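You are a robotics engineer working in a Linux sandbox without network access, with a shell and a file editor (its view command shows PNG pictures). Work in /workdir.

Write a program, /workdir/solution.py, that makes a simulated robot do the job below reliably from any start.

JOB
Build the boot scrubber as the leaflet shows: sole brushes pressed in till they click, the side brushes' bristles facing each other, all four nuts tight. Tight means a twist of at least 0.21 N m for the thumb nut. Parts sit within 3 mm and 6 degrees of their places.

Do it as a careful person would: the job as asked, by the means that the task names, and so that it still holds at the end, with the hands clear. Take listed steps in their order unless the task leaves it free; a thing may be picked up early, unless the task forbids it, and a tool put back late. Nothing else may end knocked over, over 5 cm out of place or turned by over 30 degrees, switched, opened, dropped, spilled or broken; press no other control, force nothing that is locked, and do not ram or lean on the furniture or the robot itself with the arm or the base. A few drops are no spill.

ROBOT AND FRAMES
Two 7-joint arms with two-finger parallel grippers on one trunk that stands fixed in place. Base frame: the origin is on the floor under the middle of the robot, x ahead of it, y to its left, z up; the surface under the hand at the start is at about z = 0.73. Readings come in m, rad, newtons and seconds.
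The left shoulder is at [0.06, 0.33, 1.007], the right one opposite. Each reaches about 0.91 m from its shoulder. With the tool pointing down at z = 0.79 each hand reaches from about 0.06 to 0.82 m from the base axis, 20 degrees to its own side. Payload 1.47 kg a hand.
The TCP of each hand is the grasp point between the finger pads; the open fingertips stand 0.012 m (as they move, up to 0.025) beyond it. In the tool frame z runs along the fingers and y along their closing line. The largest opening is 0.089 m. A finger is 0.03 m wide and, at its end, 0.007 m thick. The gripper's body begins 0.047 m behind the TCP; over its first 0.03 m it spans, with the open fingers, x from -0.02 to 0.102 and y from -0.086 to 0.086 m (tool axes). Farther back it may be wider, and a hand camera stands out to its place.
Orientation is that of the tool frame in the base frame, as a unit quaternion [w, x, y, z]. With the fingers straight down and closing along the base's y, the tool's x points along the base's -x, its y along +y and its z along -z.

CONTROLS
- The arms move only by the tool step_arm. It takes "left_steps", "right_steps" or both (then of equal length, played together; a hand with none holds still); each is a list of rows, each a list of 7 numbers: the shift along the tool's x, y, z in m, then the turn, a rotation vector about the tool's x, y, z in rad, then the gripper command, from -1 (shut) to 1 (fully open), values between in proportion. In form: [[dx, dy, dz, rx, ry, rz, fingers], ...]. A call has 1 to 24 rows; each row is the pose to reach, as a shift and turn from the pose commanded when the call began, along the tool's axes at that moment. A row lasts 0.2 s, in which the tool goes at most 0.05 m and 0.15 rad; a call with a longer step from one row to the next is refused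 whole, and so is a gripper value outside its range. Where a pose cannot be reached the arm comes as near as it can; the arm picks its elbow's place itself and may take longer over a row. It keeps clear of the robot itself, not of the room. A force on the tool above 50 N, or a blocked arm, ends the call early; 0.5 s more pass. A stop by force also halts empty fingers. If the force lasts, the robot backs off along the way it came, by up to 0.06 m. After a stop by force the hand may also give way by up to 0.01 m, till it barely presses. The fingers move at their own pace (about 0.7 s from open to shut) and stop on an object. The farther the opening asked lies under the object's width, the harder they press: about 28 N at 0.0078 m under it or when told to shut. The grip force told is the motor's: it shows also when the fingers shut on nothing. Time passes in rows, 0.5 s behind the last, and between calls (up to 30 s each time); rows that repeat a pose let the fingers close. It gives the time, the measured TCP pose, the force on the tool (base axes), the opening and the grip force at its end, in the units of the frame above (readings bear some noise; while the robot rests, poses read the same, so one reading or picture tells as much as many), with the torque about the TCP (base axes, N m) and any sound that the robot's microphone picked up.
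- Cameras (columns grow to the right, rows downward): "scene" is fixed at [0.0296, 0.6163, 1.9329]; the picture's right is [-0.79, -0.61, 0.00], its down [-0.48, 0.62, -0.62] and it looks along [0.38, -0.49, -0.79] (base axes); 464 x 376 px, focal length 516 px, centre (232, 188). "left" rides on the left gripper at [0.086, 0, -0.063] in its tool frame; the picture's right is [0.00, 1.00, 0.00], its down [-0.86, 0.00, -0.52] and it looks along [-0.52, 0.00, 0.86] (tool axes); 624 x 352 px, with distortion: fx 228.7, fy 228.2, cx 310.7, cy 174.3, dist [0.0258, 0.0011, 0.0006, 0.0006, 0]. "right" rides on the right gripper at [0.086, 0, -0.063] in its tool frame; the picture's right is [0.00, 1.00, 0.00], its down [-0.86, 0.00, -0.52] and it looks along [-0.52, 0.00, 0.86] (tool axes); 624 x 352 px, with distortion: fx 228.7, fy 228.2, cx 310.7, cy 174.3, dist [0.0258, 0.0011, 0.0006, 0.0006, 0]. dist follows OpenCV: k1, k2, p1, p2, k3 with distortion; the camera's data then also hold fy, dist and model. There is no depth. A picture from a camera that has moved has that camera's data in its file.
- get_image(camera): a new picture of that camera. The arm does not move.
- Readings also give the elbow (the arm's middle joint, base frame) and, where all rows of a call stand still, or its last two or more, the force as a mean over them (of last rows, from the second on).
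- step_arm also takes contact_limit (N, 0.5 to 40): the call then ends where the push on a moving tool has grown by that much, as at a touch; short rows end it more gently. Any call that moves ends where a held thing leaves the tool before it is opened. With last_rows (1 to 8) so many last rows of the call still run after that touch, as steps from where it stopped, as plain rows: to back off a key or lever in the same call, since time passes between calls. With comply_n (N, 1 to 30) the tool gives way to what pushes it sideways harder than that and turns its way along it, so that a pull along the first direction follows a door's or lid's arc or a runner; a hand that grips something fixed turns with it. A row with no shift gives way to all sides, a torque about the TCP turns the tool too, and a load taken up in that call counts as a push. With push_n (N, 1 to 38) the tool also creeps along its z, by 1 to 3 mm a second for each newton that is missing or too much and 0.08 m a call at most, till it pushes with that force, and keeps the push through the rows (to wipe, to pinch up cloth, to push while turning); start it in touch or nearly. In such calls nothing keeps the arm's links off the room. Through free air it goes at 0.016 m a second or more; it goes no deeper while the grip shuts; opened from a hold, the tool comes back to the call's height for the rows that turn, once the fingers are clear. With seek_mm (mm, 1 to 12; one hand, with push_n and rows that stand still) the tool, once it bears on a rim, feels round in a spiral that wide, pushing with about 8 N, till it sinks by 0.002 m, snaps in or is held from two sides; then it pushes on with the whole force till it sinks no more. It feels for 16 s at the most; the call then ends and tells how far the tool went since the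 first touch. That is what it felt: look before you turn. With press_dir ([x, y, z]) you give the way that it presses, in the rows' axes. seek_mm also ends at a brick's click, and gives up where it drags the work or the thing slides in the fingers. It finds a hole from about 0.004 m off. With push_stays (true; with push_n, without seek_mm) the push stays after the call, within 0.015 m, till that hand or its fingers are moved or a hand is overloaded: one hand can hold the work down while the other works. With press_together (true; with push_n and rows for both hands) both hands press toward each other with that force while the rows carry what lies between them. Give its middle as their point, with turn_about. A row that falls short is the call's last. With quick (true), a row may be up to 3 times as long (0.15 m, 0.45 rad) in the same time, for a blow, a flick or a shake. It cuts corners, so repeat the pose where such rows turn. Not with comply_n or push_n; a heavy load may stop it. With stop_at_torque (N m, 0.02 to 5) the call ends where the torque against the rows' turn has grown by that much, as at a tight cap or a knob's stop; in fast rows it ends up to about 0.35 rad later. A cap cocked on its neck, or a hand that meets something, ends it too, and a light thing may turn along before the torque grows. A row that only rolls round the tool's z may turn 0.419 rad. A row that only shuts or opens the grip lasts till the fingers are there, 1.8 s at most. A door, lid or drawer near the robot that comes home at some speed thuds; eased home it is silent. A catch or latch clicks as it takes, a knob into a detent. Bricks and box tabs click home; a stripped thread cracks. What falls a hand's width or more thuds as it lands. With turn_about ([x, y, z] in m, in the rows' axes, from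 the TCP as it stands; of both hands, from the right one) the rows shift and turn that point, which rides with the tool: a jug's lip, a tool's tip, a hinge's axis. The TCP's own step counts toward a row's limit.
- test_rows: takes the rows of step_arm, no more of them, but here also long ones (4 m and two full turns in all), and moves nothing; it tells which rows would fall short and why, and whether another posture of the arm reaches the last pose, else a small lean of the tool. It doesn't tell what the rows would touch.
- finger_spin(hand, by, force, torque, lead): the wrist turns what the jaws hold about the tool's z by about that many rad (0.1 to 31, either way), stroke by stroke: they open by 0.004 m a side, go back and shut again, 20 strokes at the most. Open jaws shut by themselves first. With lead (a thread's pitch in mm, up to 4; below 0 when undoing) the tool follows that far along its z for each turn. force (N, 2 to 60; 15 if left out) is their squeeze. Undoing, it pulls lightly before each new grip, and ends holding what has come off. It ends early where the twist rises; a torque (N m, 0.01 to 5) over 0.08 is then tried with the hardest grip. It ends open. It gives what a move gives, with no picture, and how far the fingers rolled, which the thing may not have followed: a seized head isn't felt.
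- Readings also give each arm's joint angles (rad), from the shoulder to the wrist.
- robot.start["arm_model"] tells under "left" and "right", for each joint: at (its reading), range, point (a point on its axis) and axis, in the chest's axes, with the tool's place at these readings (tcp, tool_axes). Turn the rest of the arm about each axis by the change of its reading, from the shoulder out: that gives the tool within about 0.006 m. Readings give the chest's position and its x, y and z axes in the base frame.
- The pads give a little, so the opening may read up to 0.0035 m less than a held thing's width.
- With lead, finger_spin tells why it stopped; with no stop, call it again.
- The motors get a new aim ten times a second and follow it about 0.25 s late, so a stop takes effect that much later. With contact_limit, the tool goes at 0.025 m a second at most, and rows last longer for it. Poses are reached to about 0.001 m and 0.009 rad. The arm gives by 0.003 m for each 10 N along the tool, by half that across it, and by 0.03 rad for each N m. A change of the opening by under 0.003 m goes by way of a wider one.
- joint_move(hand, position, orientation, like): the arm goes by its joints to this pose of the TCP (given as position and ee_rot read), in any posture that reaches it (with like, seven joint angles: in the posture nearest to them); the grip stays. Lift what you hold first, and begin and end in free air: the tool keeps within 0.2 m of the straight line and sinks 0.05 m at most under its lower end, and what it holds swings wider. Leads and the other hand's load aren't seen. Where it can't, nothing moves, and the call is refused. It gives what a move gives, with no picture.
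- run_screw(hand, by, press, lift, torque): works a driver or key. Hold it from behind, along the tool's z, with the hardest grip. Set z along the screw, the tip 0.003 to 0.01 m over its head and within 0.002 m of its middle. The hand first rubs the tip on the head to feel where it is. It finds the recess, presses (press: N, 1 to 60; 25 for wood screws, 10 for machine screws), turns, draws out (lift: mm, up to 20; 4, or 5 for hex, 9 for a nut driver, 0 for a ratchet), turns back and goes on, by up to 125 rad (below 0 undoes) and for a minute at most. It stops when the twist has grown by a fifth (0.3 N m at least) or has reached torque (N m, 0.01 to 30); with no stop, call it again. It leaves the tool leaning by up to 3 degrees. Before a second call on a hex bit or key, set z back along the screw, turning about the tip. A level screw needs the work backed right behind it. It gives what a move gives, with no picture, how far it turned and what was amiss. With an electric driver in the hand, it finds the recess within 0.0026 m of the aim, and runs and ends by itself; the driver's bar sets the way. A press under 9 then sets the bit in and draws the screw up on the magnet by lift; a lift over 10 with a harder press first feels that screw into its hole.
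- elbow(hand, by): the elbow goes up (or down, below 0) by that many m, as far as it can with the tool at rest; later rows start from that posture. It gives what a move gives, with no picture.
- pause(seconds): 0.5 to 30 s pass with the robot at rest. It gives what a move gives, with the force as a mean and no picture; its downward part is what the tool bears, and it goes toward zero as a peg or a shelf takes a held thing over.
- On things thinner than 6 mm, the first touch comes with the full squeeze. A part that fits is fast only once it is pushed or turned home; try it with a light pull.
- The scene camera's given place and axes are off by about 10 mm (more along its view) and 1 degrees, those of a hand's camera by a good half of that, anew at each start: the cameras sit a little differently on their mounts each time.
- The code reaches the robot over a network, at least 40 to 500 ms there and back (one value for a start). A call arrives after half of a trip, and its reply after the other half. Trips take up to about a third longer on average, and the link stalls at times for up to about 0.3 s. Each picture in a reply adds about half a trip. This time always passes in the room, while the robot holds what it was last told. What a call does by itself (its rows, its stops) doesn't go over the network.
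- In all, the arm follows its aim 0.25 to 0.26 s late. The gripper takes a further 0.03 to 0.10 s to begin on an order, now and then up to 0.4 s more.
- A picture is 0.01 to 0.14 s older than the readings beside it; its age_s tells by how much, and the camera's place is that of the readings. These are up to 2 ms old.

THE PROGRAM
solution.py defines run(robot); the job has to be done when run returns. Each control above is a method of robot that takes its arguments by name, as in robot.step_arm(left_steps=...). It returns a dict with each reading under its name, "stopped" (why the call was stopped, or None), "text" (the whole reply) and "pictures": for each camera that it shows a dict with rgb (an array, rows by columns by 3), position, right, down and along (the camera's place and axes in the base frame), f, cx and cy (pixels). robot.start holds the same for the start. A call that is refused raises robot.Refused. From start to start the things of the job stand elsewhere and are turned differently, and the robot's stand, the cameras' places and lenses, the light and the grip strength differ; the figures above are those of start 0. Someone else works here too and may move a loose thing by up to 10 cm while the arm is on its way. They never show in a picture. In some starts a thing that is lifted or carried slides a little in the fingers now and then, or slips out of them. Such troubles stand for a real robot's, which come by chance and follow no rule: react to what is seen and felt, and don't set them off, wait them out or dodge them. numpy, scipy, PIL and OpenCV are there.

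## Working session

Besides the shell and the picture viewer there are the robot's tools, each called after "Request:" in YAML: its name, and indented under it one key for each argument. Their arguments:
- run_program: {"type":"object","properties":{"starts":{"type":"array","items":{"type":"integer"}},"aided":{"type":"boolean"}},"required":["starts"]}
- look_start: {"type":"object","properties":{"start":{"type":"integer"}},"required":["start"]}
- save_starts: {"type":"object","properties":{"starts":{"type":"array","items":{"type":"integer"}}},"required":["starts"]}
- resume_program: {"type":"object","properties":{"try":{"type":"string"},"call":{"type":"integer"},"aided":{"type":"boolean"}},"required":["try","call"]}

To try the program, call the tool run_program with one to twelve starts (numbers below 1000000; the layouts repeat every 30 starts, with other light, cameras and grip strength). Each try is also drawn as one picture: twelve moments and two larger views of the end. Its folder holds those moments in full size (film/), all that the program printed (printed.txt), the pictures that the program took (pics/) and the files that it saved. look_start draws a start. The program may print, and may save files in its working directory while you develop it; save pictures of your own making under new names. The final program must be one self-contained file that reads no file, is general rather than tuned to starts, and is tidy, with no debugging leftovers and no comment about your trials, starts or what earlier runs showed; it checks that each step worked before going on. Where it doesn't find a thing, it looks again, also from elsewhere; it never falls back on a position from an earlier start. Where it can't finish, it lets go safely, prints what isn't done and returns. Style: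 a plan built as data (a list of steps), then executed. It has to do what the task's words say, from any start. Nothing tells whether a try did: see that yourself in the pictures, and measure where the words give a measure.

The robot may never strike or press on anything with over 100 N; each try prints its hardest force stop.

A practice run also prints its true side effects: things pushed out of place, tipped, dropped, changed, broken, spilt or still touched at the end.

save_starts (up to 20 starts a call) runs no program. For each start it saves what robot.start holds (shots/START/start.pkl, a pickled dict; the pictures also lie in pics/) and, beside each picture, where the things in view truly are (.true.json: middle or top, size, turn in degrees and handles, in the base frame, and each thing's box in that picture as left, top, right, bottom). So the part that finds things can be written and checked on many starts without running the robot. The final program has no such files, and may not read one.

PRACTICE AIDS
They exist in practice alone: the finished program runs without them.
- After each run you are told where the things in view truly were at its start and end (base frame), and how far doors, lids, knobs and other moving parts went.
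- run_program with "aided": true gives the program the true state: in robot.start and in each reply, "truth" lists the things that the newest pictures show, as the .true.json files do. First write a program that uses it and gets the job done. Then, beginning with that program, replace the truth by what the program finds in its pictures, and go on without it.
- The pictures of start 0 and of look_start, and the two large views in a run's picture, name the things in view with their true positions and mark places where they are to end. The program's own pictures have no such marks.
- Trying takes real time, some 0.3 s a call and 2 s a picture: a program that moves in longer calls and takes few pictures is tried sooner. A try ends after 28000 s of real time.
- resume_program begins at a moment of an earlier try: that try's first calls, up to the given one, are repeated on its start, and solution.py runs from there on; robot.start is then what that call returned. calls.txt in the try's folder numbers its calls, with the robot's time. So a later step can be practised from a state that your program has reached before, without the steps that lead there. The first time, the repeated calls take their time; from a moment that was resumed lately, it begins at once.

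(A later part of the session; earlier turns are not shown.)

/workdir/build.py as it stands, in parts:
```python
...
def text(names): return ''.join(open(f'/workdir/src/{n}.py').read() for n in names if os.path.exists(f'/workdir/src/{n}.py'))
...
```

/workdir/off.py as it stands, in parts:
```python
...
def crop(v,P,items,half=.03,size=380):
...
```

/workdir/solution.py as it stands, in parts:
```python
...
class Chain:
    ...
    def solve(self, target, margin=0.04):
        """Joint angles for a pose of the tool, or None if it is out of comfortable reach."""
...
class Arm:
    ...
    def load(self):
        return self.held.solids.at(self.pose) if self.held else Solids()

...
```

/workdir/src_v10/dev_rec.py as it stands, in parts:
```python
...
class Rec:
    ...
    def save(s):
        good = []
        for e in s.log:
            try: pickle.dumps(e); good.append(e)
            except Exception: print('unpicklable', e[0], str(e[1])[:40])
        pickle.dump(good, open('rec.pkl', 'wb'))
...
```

View /workdir/v/a.png

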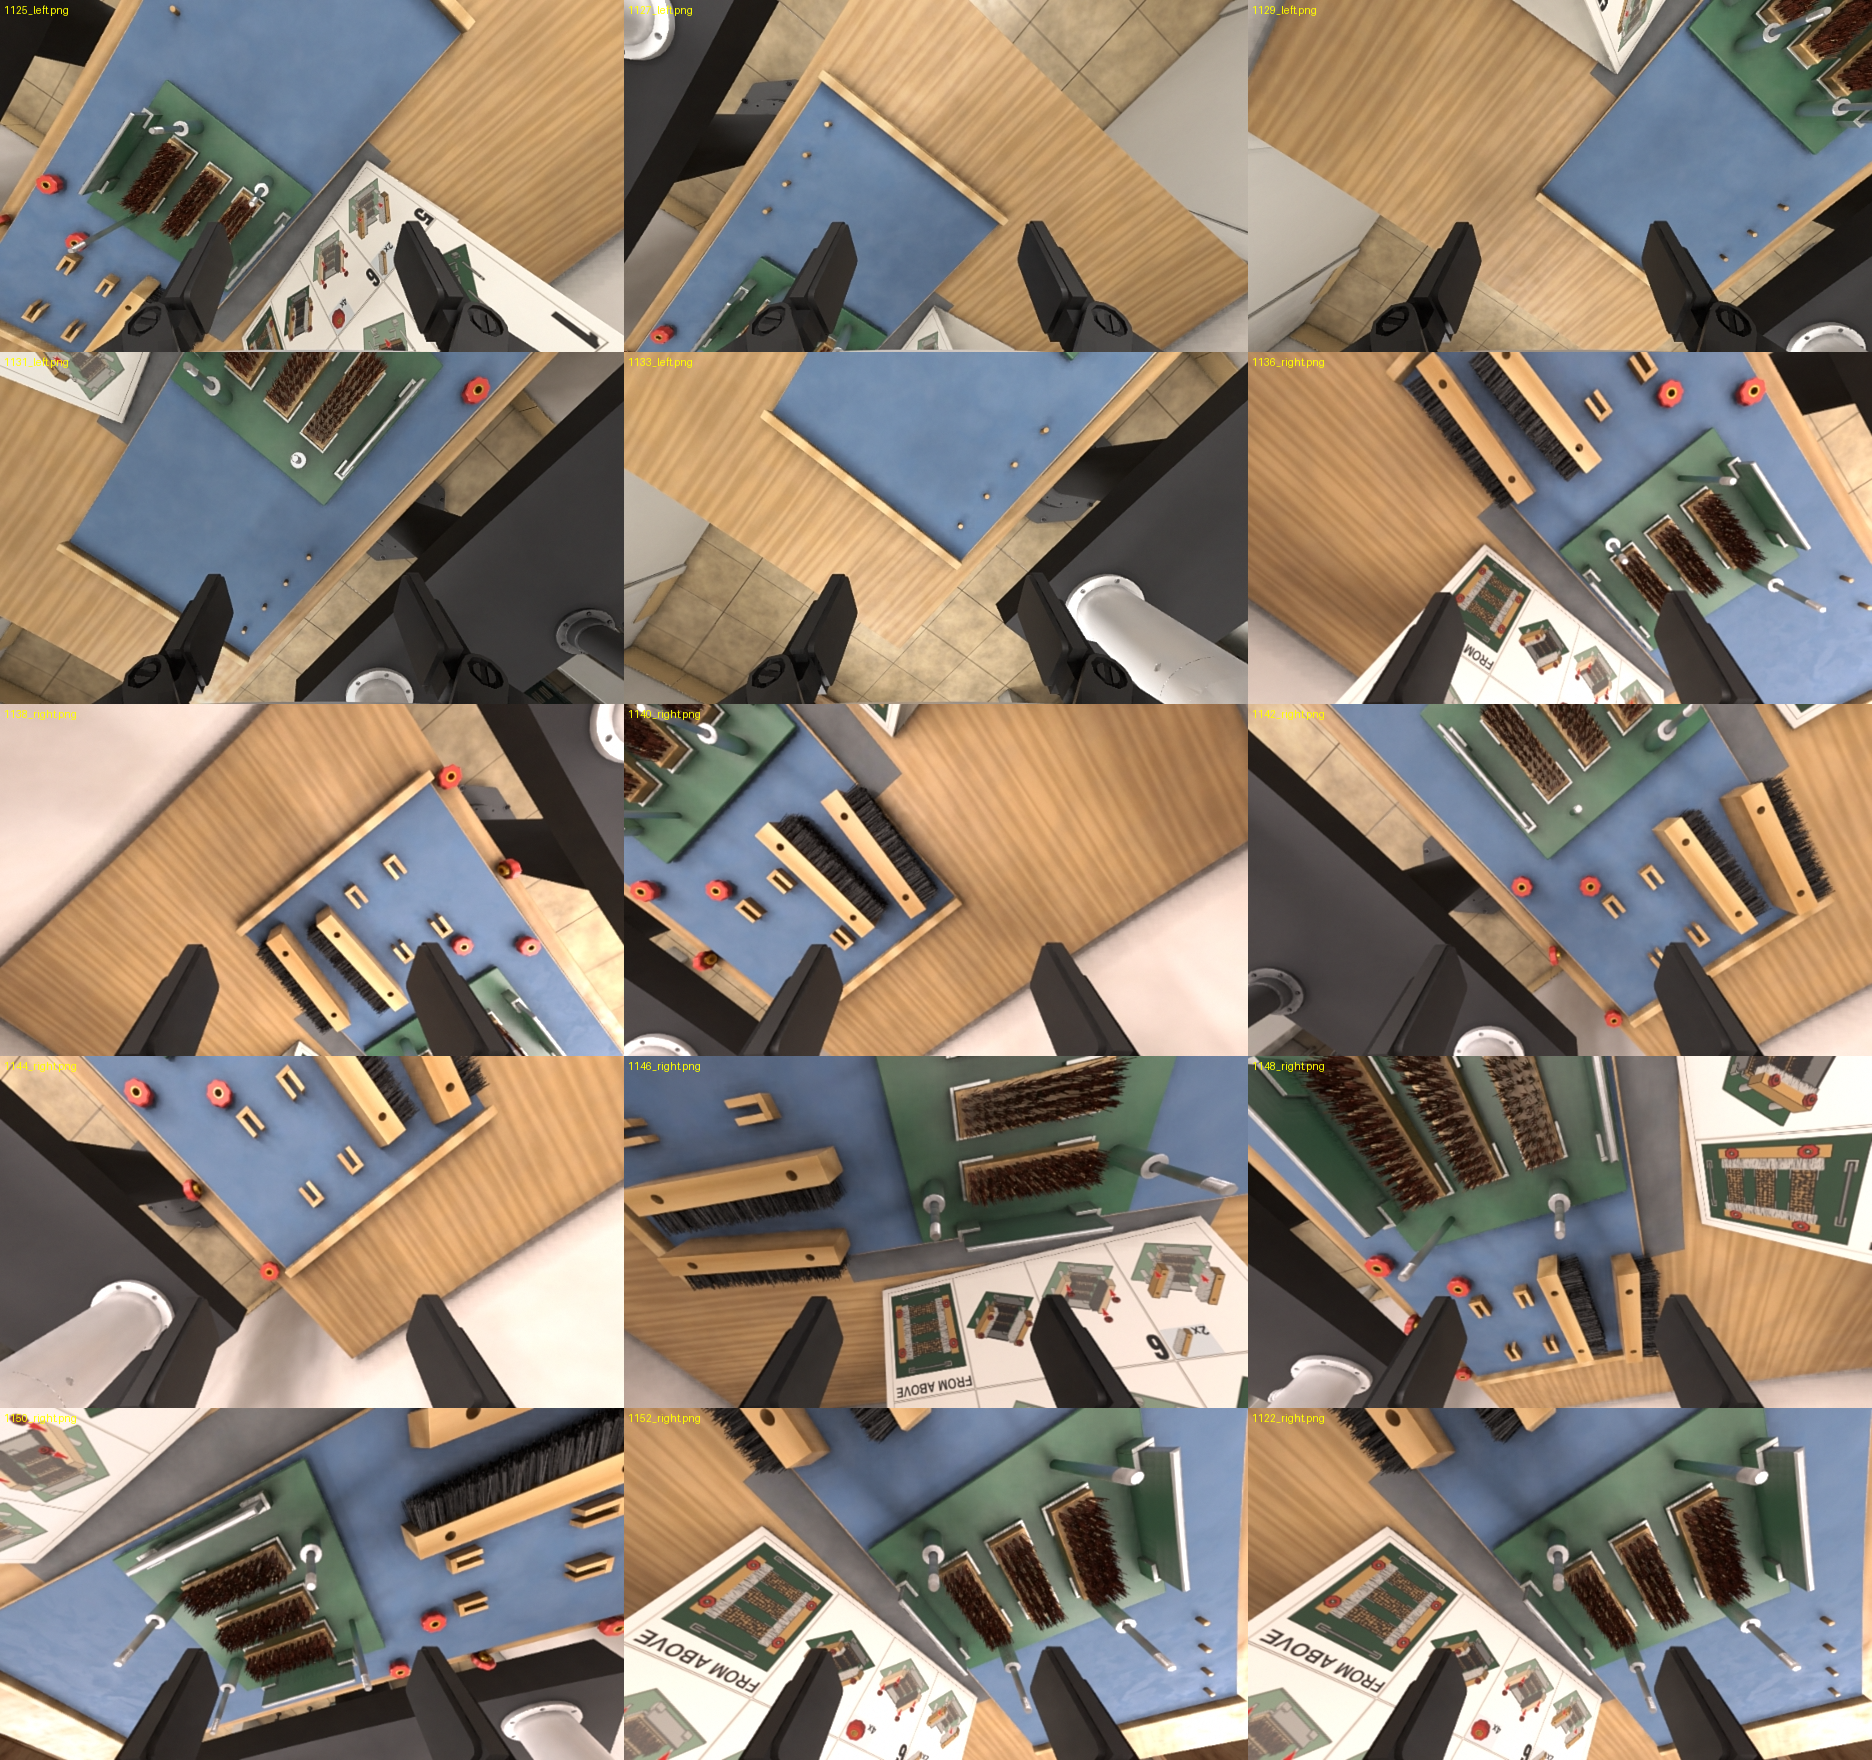

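```bash
cd /workdir && python - <<'E'
import glob
from PIL import Image, ImageDraw
sel=[glob.glob(f'runs/028_start1109/pics/{n:03d}_*.png')[0] for n in (227,236,241,315,326,328,330,332,338,342,347,353)]
im=Image.new('RGB',(624*3,352*4))
for i,f in enumerate(sel):
    t=Image.open(f).convert('RGB'); ImageDraw.Draw(t).text((4,4),f.split('/')[-1],fill=(255,255,0)); im.paste(t,(624*(i%3),352*(i//3)))
im.save('v/a.png')
E
awk '{printf "%s:%s:%s ", $1,$2,$4}' runs/028_start1109/calls.txt | tr -s ' ' '\n' | sed -n 265,300p | tr '\n' ' '
```

```text
265:597.1:step_arm 266:597.9:step_arm 267:599.3:step_arm 268:601.1:step_arm 269:601.2:get_image 270:608.8:joint_move 271:611.1:joint_move 272:612.7:step_arm 273:612.8:get_image 274:614.9:step_arm 275:617.3:step_arm 276:618.5:step_arm 277:621.0:step_arm 278:623.8:step_arm 279:625.6:step_arm 280:626.8:step_arm 281:629.7:joint_move 282:634.9:joint_move 283:635.0:get_image 284:637.5:joint_move 285:637.6:get_image 286:643.1:joint_move 287:643.2:get_image 288:645.7:joint_move 289:645.8:get_image 290:647.7:joint_move 291:647.8:get_image 292:650.6:joint_move 293:650.7:get_image 294:653.5:joint_move 295:653.6:get_image 296:656.3:joint_move 297:656.4:get_image 298:659.2:joint_move 299:659.3:get_image 300:660.9:step_arm 
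```

View /workdir/v/a.png

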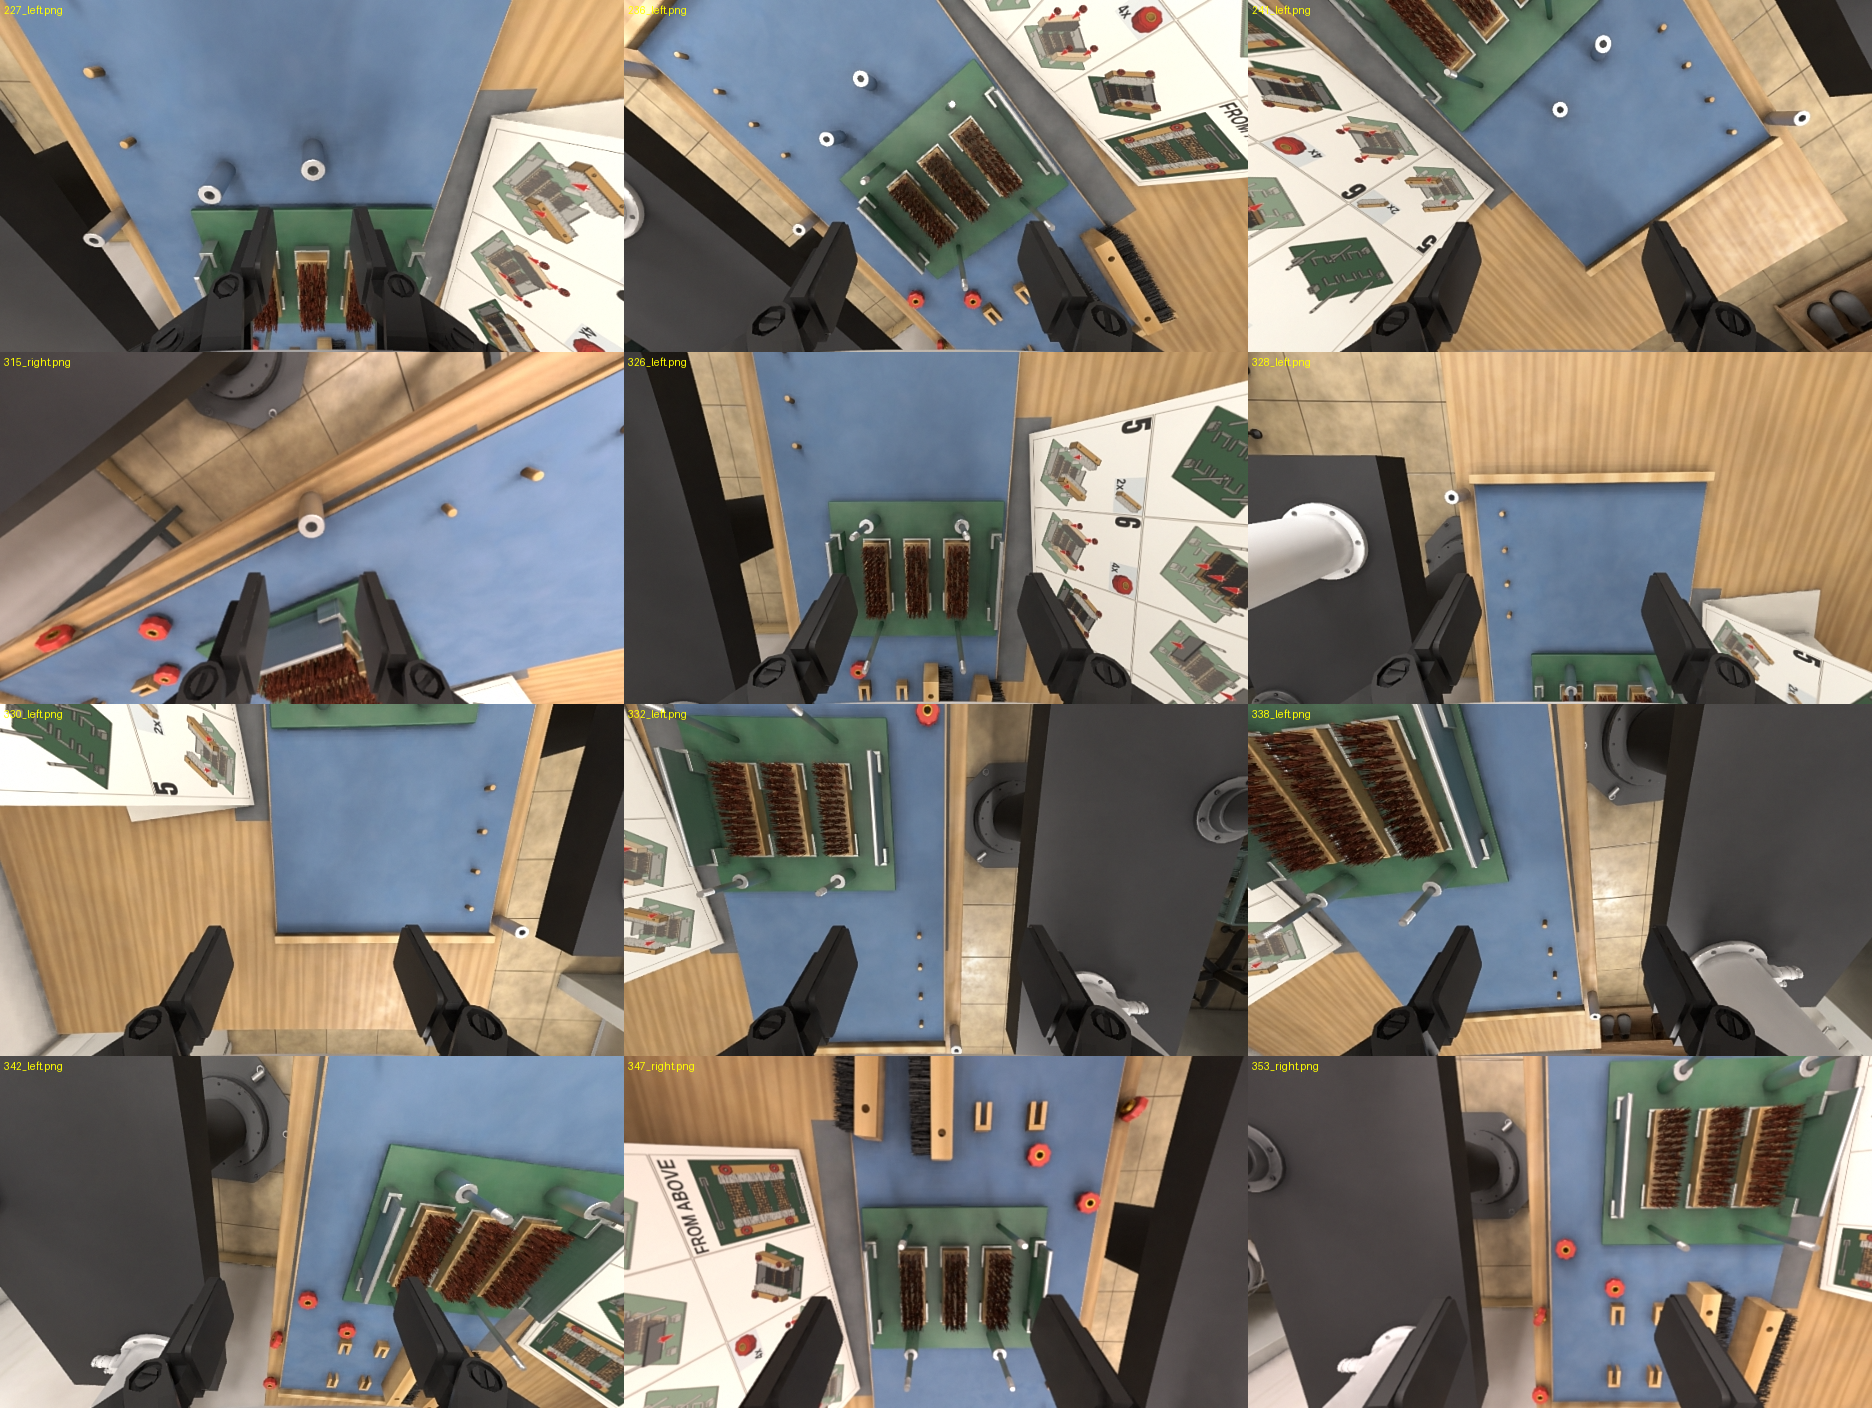

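View /workdir/runs/028_start1109/film.png

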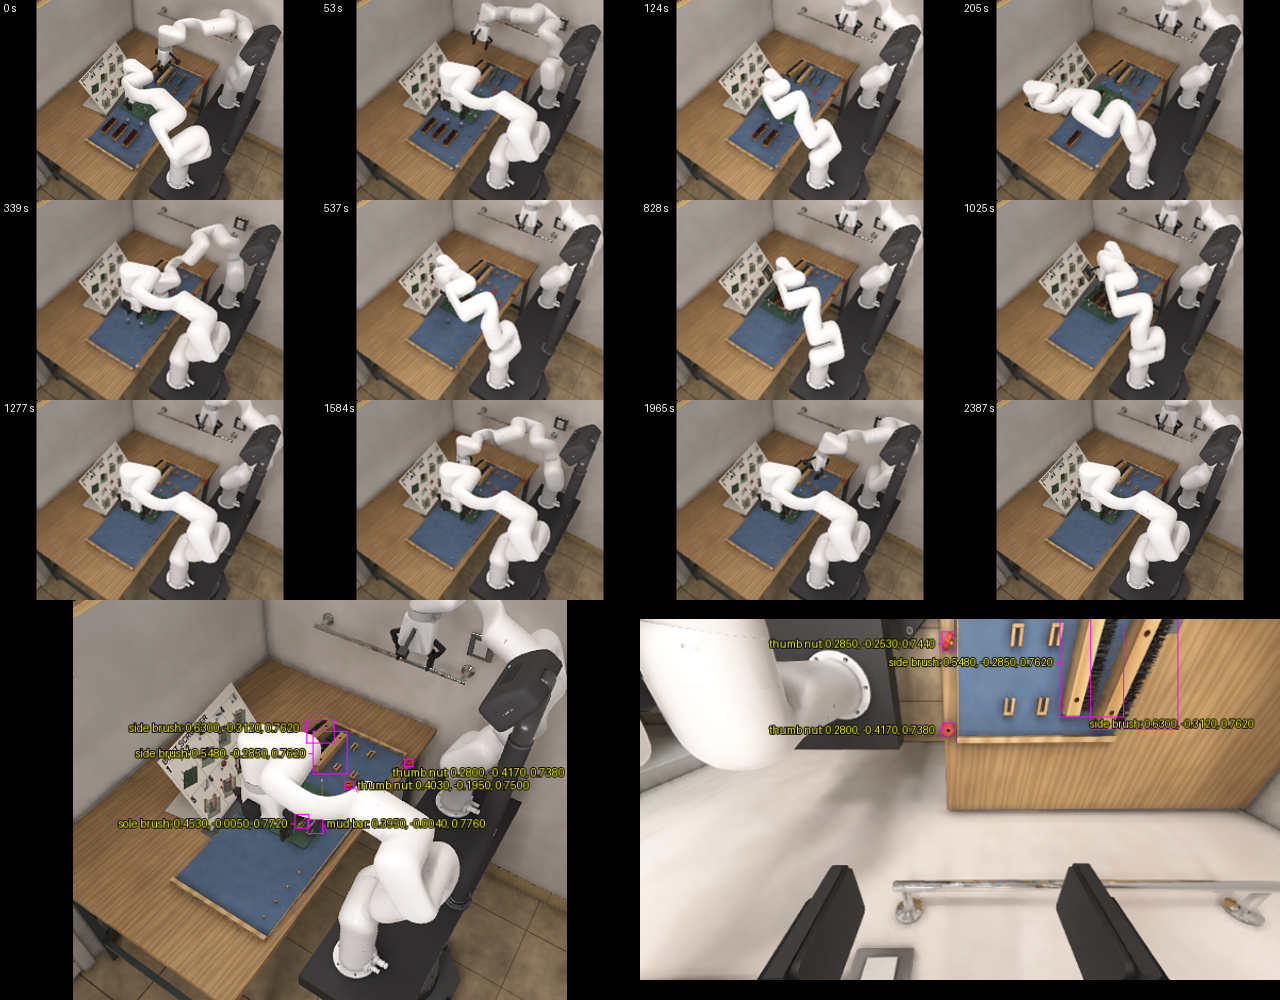

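```bash
cd /workdir && python - <<'E'
import glob,json,numpy as np
from PIL import Image, ImageDraw
def cam(f):
    j=json.load(open(f[:-4]+'.json')); return np.array(j['position']),np.array([j['right'],j['down'],j['along']]),j.get('f',j.get('fx')),j['cx'],j['cy']
P=lambda n:glob.glob(f'runs/028_start1109/pics/{n:03d}_*.png')[0]
A=np.zeros((3,3));b=np.zeros(3)
for n,u,v in ((332,980-624,857-704),(338,1618-1248,783-704),(342,258,1073-1056),(353,1507-1248,1125-1056)):
    p,R,f,cx,cy=cam(P(n)); d=R.T@[(u-cx)/f,(v-cy)/f,1]; d/=np.linalg.norm(d); M=np.eye(3)-np.outer(d,d); A+=M; b+=M@p
X=np.linalg.solve(A,b); print('object at',X.round(3))
im=Image.new('RGB',(300*6,300))
for i,n in enumerate((245,263,315,332,342,353)):
    p,R,f,cx,cy=cam(P(n)); q=R@(X-p); u,v=cx+f*q[0]/q[2],cy+f*q[1]/q[2]
    t=Image.open(P(n)).convert('RGB').crop((int(u)-25,int(v)-25,int(u)+25,int(v)+25)).resize((300,300),Image.BICUBIC); ImageDraw.Draw(t).text((4,4),str(n),fill=(255,255,0)); im.paste(t,(300*i,0))
im.save('v/b.png')
# last picture in which each stud's foot is in view from outside
runs={'028_start1090':(.465,.045),'028_start1098':(.515,-.105),'028_start1118':(.565,-.155),'028_start1120':(.465,.045),'028_start1136':(.515,-.055),'027_start1082':(.465,-.155),'027_start1085':(.465,-.105),'027_start1087':(.565,.045),'027_start1089':(.565,-.155),'027_start1092':(.565,-.055)}
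im=Image.new('RGB',(180*10,180*4))
for c,(r,(x,y)) in enumerate(runs.items()):
    fs=sorted(glob.glob(f'runs/{r}/pics/*_right.png')+glob.glob(f'runs/{r}/pics/*_left.png'),key=lambda f:int(f.split('/')[-1].split('_')[0]))[::-1]
    for k,(dx,dy) in enumerate(((.065,.092),(-.065,.092),(.065,-.092),(-.065,-.092))):
        X=np.array([x+dx,y+dy,.765])
        for fn in fs:
            p,R,f,cx,cy=cam(fn); q=R@(X-p); u,v=cx+f*q[0]/q[2],cy+f*q[1]/q[2]
            if (p[1]-X[1])*np.sign(dy)/(p[2]-X[2])>.33 and 20<u<604 and 20<v<215 and q[2]>0: break
        t=Image.open(fn).convert('RGB').crop((int(u)-45,int(v)-45,int(u)+45,int(v)+45)).resize((180,180),Image.BICUBIC).point(lambda a:255*(a/255)**.7); ImageDraw.Draw(t).text((4,4),r[-4:]+' '+fn.split('/')[-1][:5],fill=(255,255,0)); im.paste(t,(180*c,180*k))
im.save('v/a.png')
E
cmp solution.py runs/028_start1136/solution.py && echo same
```

```text
object at [ 0.09   0.17  -0.002]
same
```

View /workdir/v/b.png

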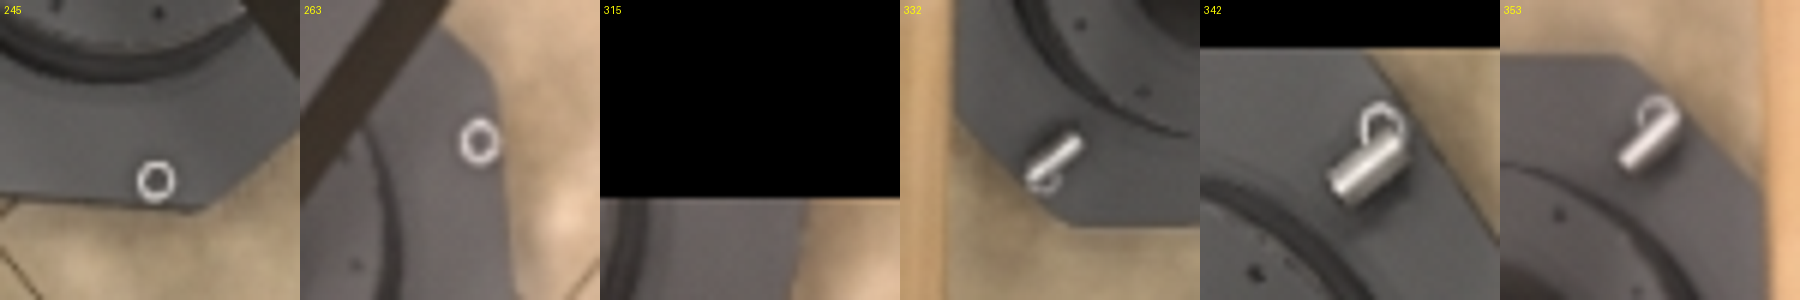

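View /workdir/v/a.png

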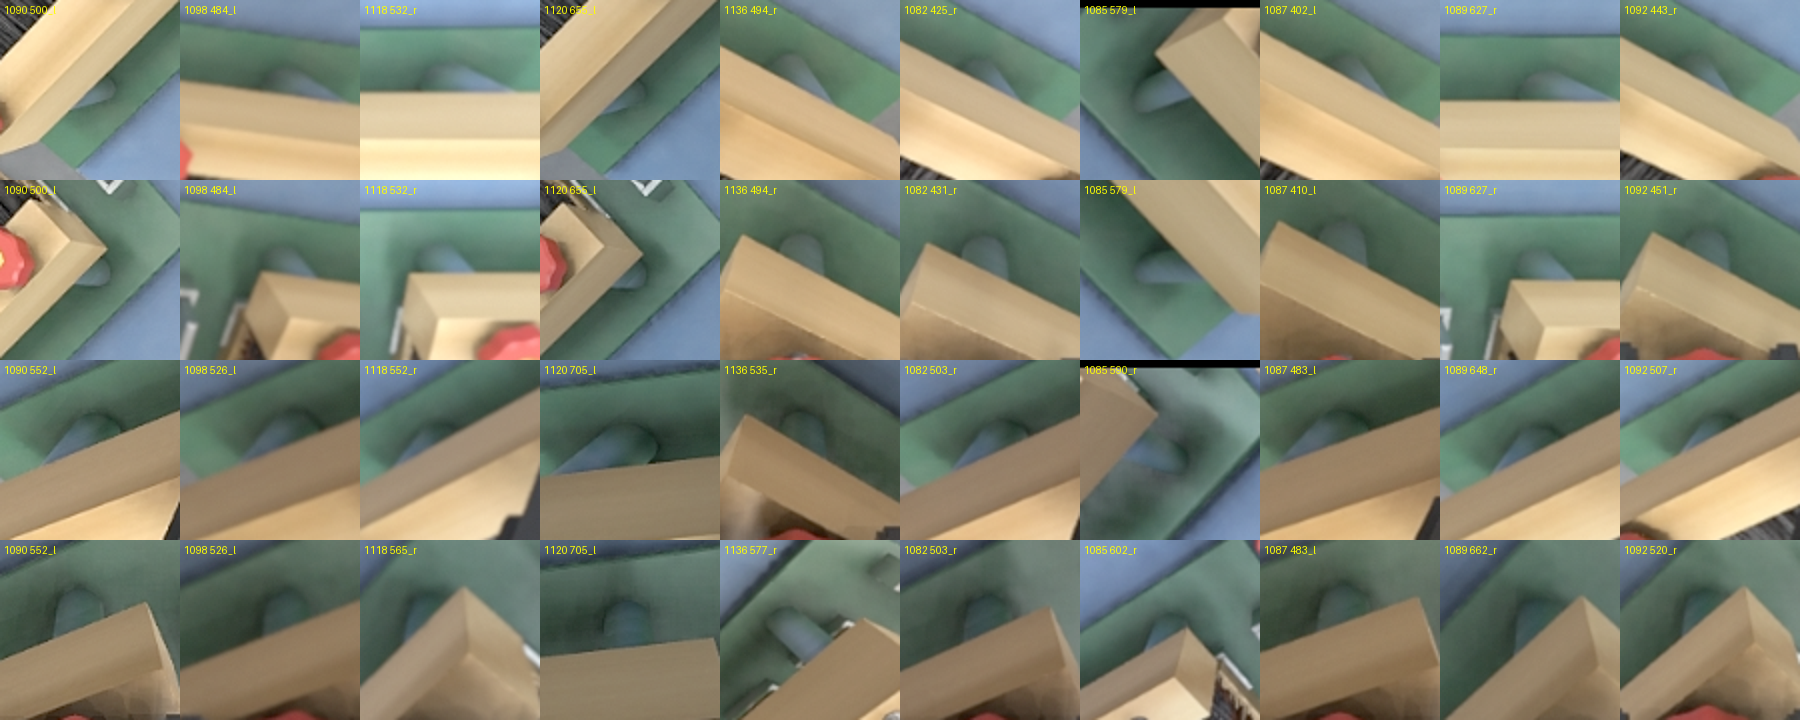

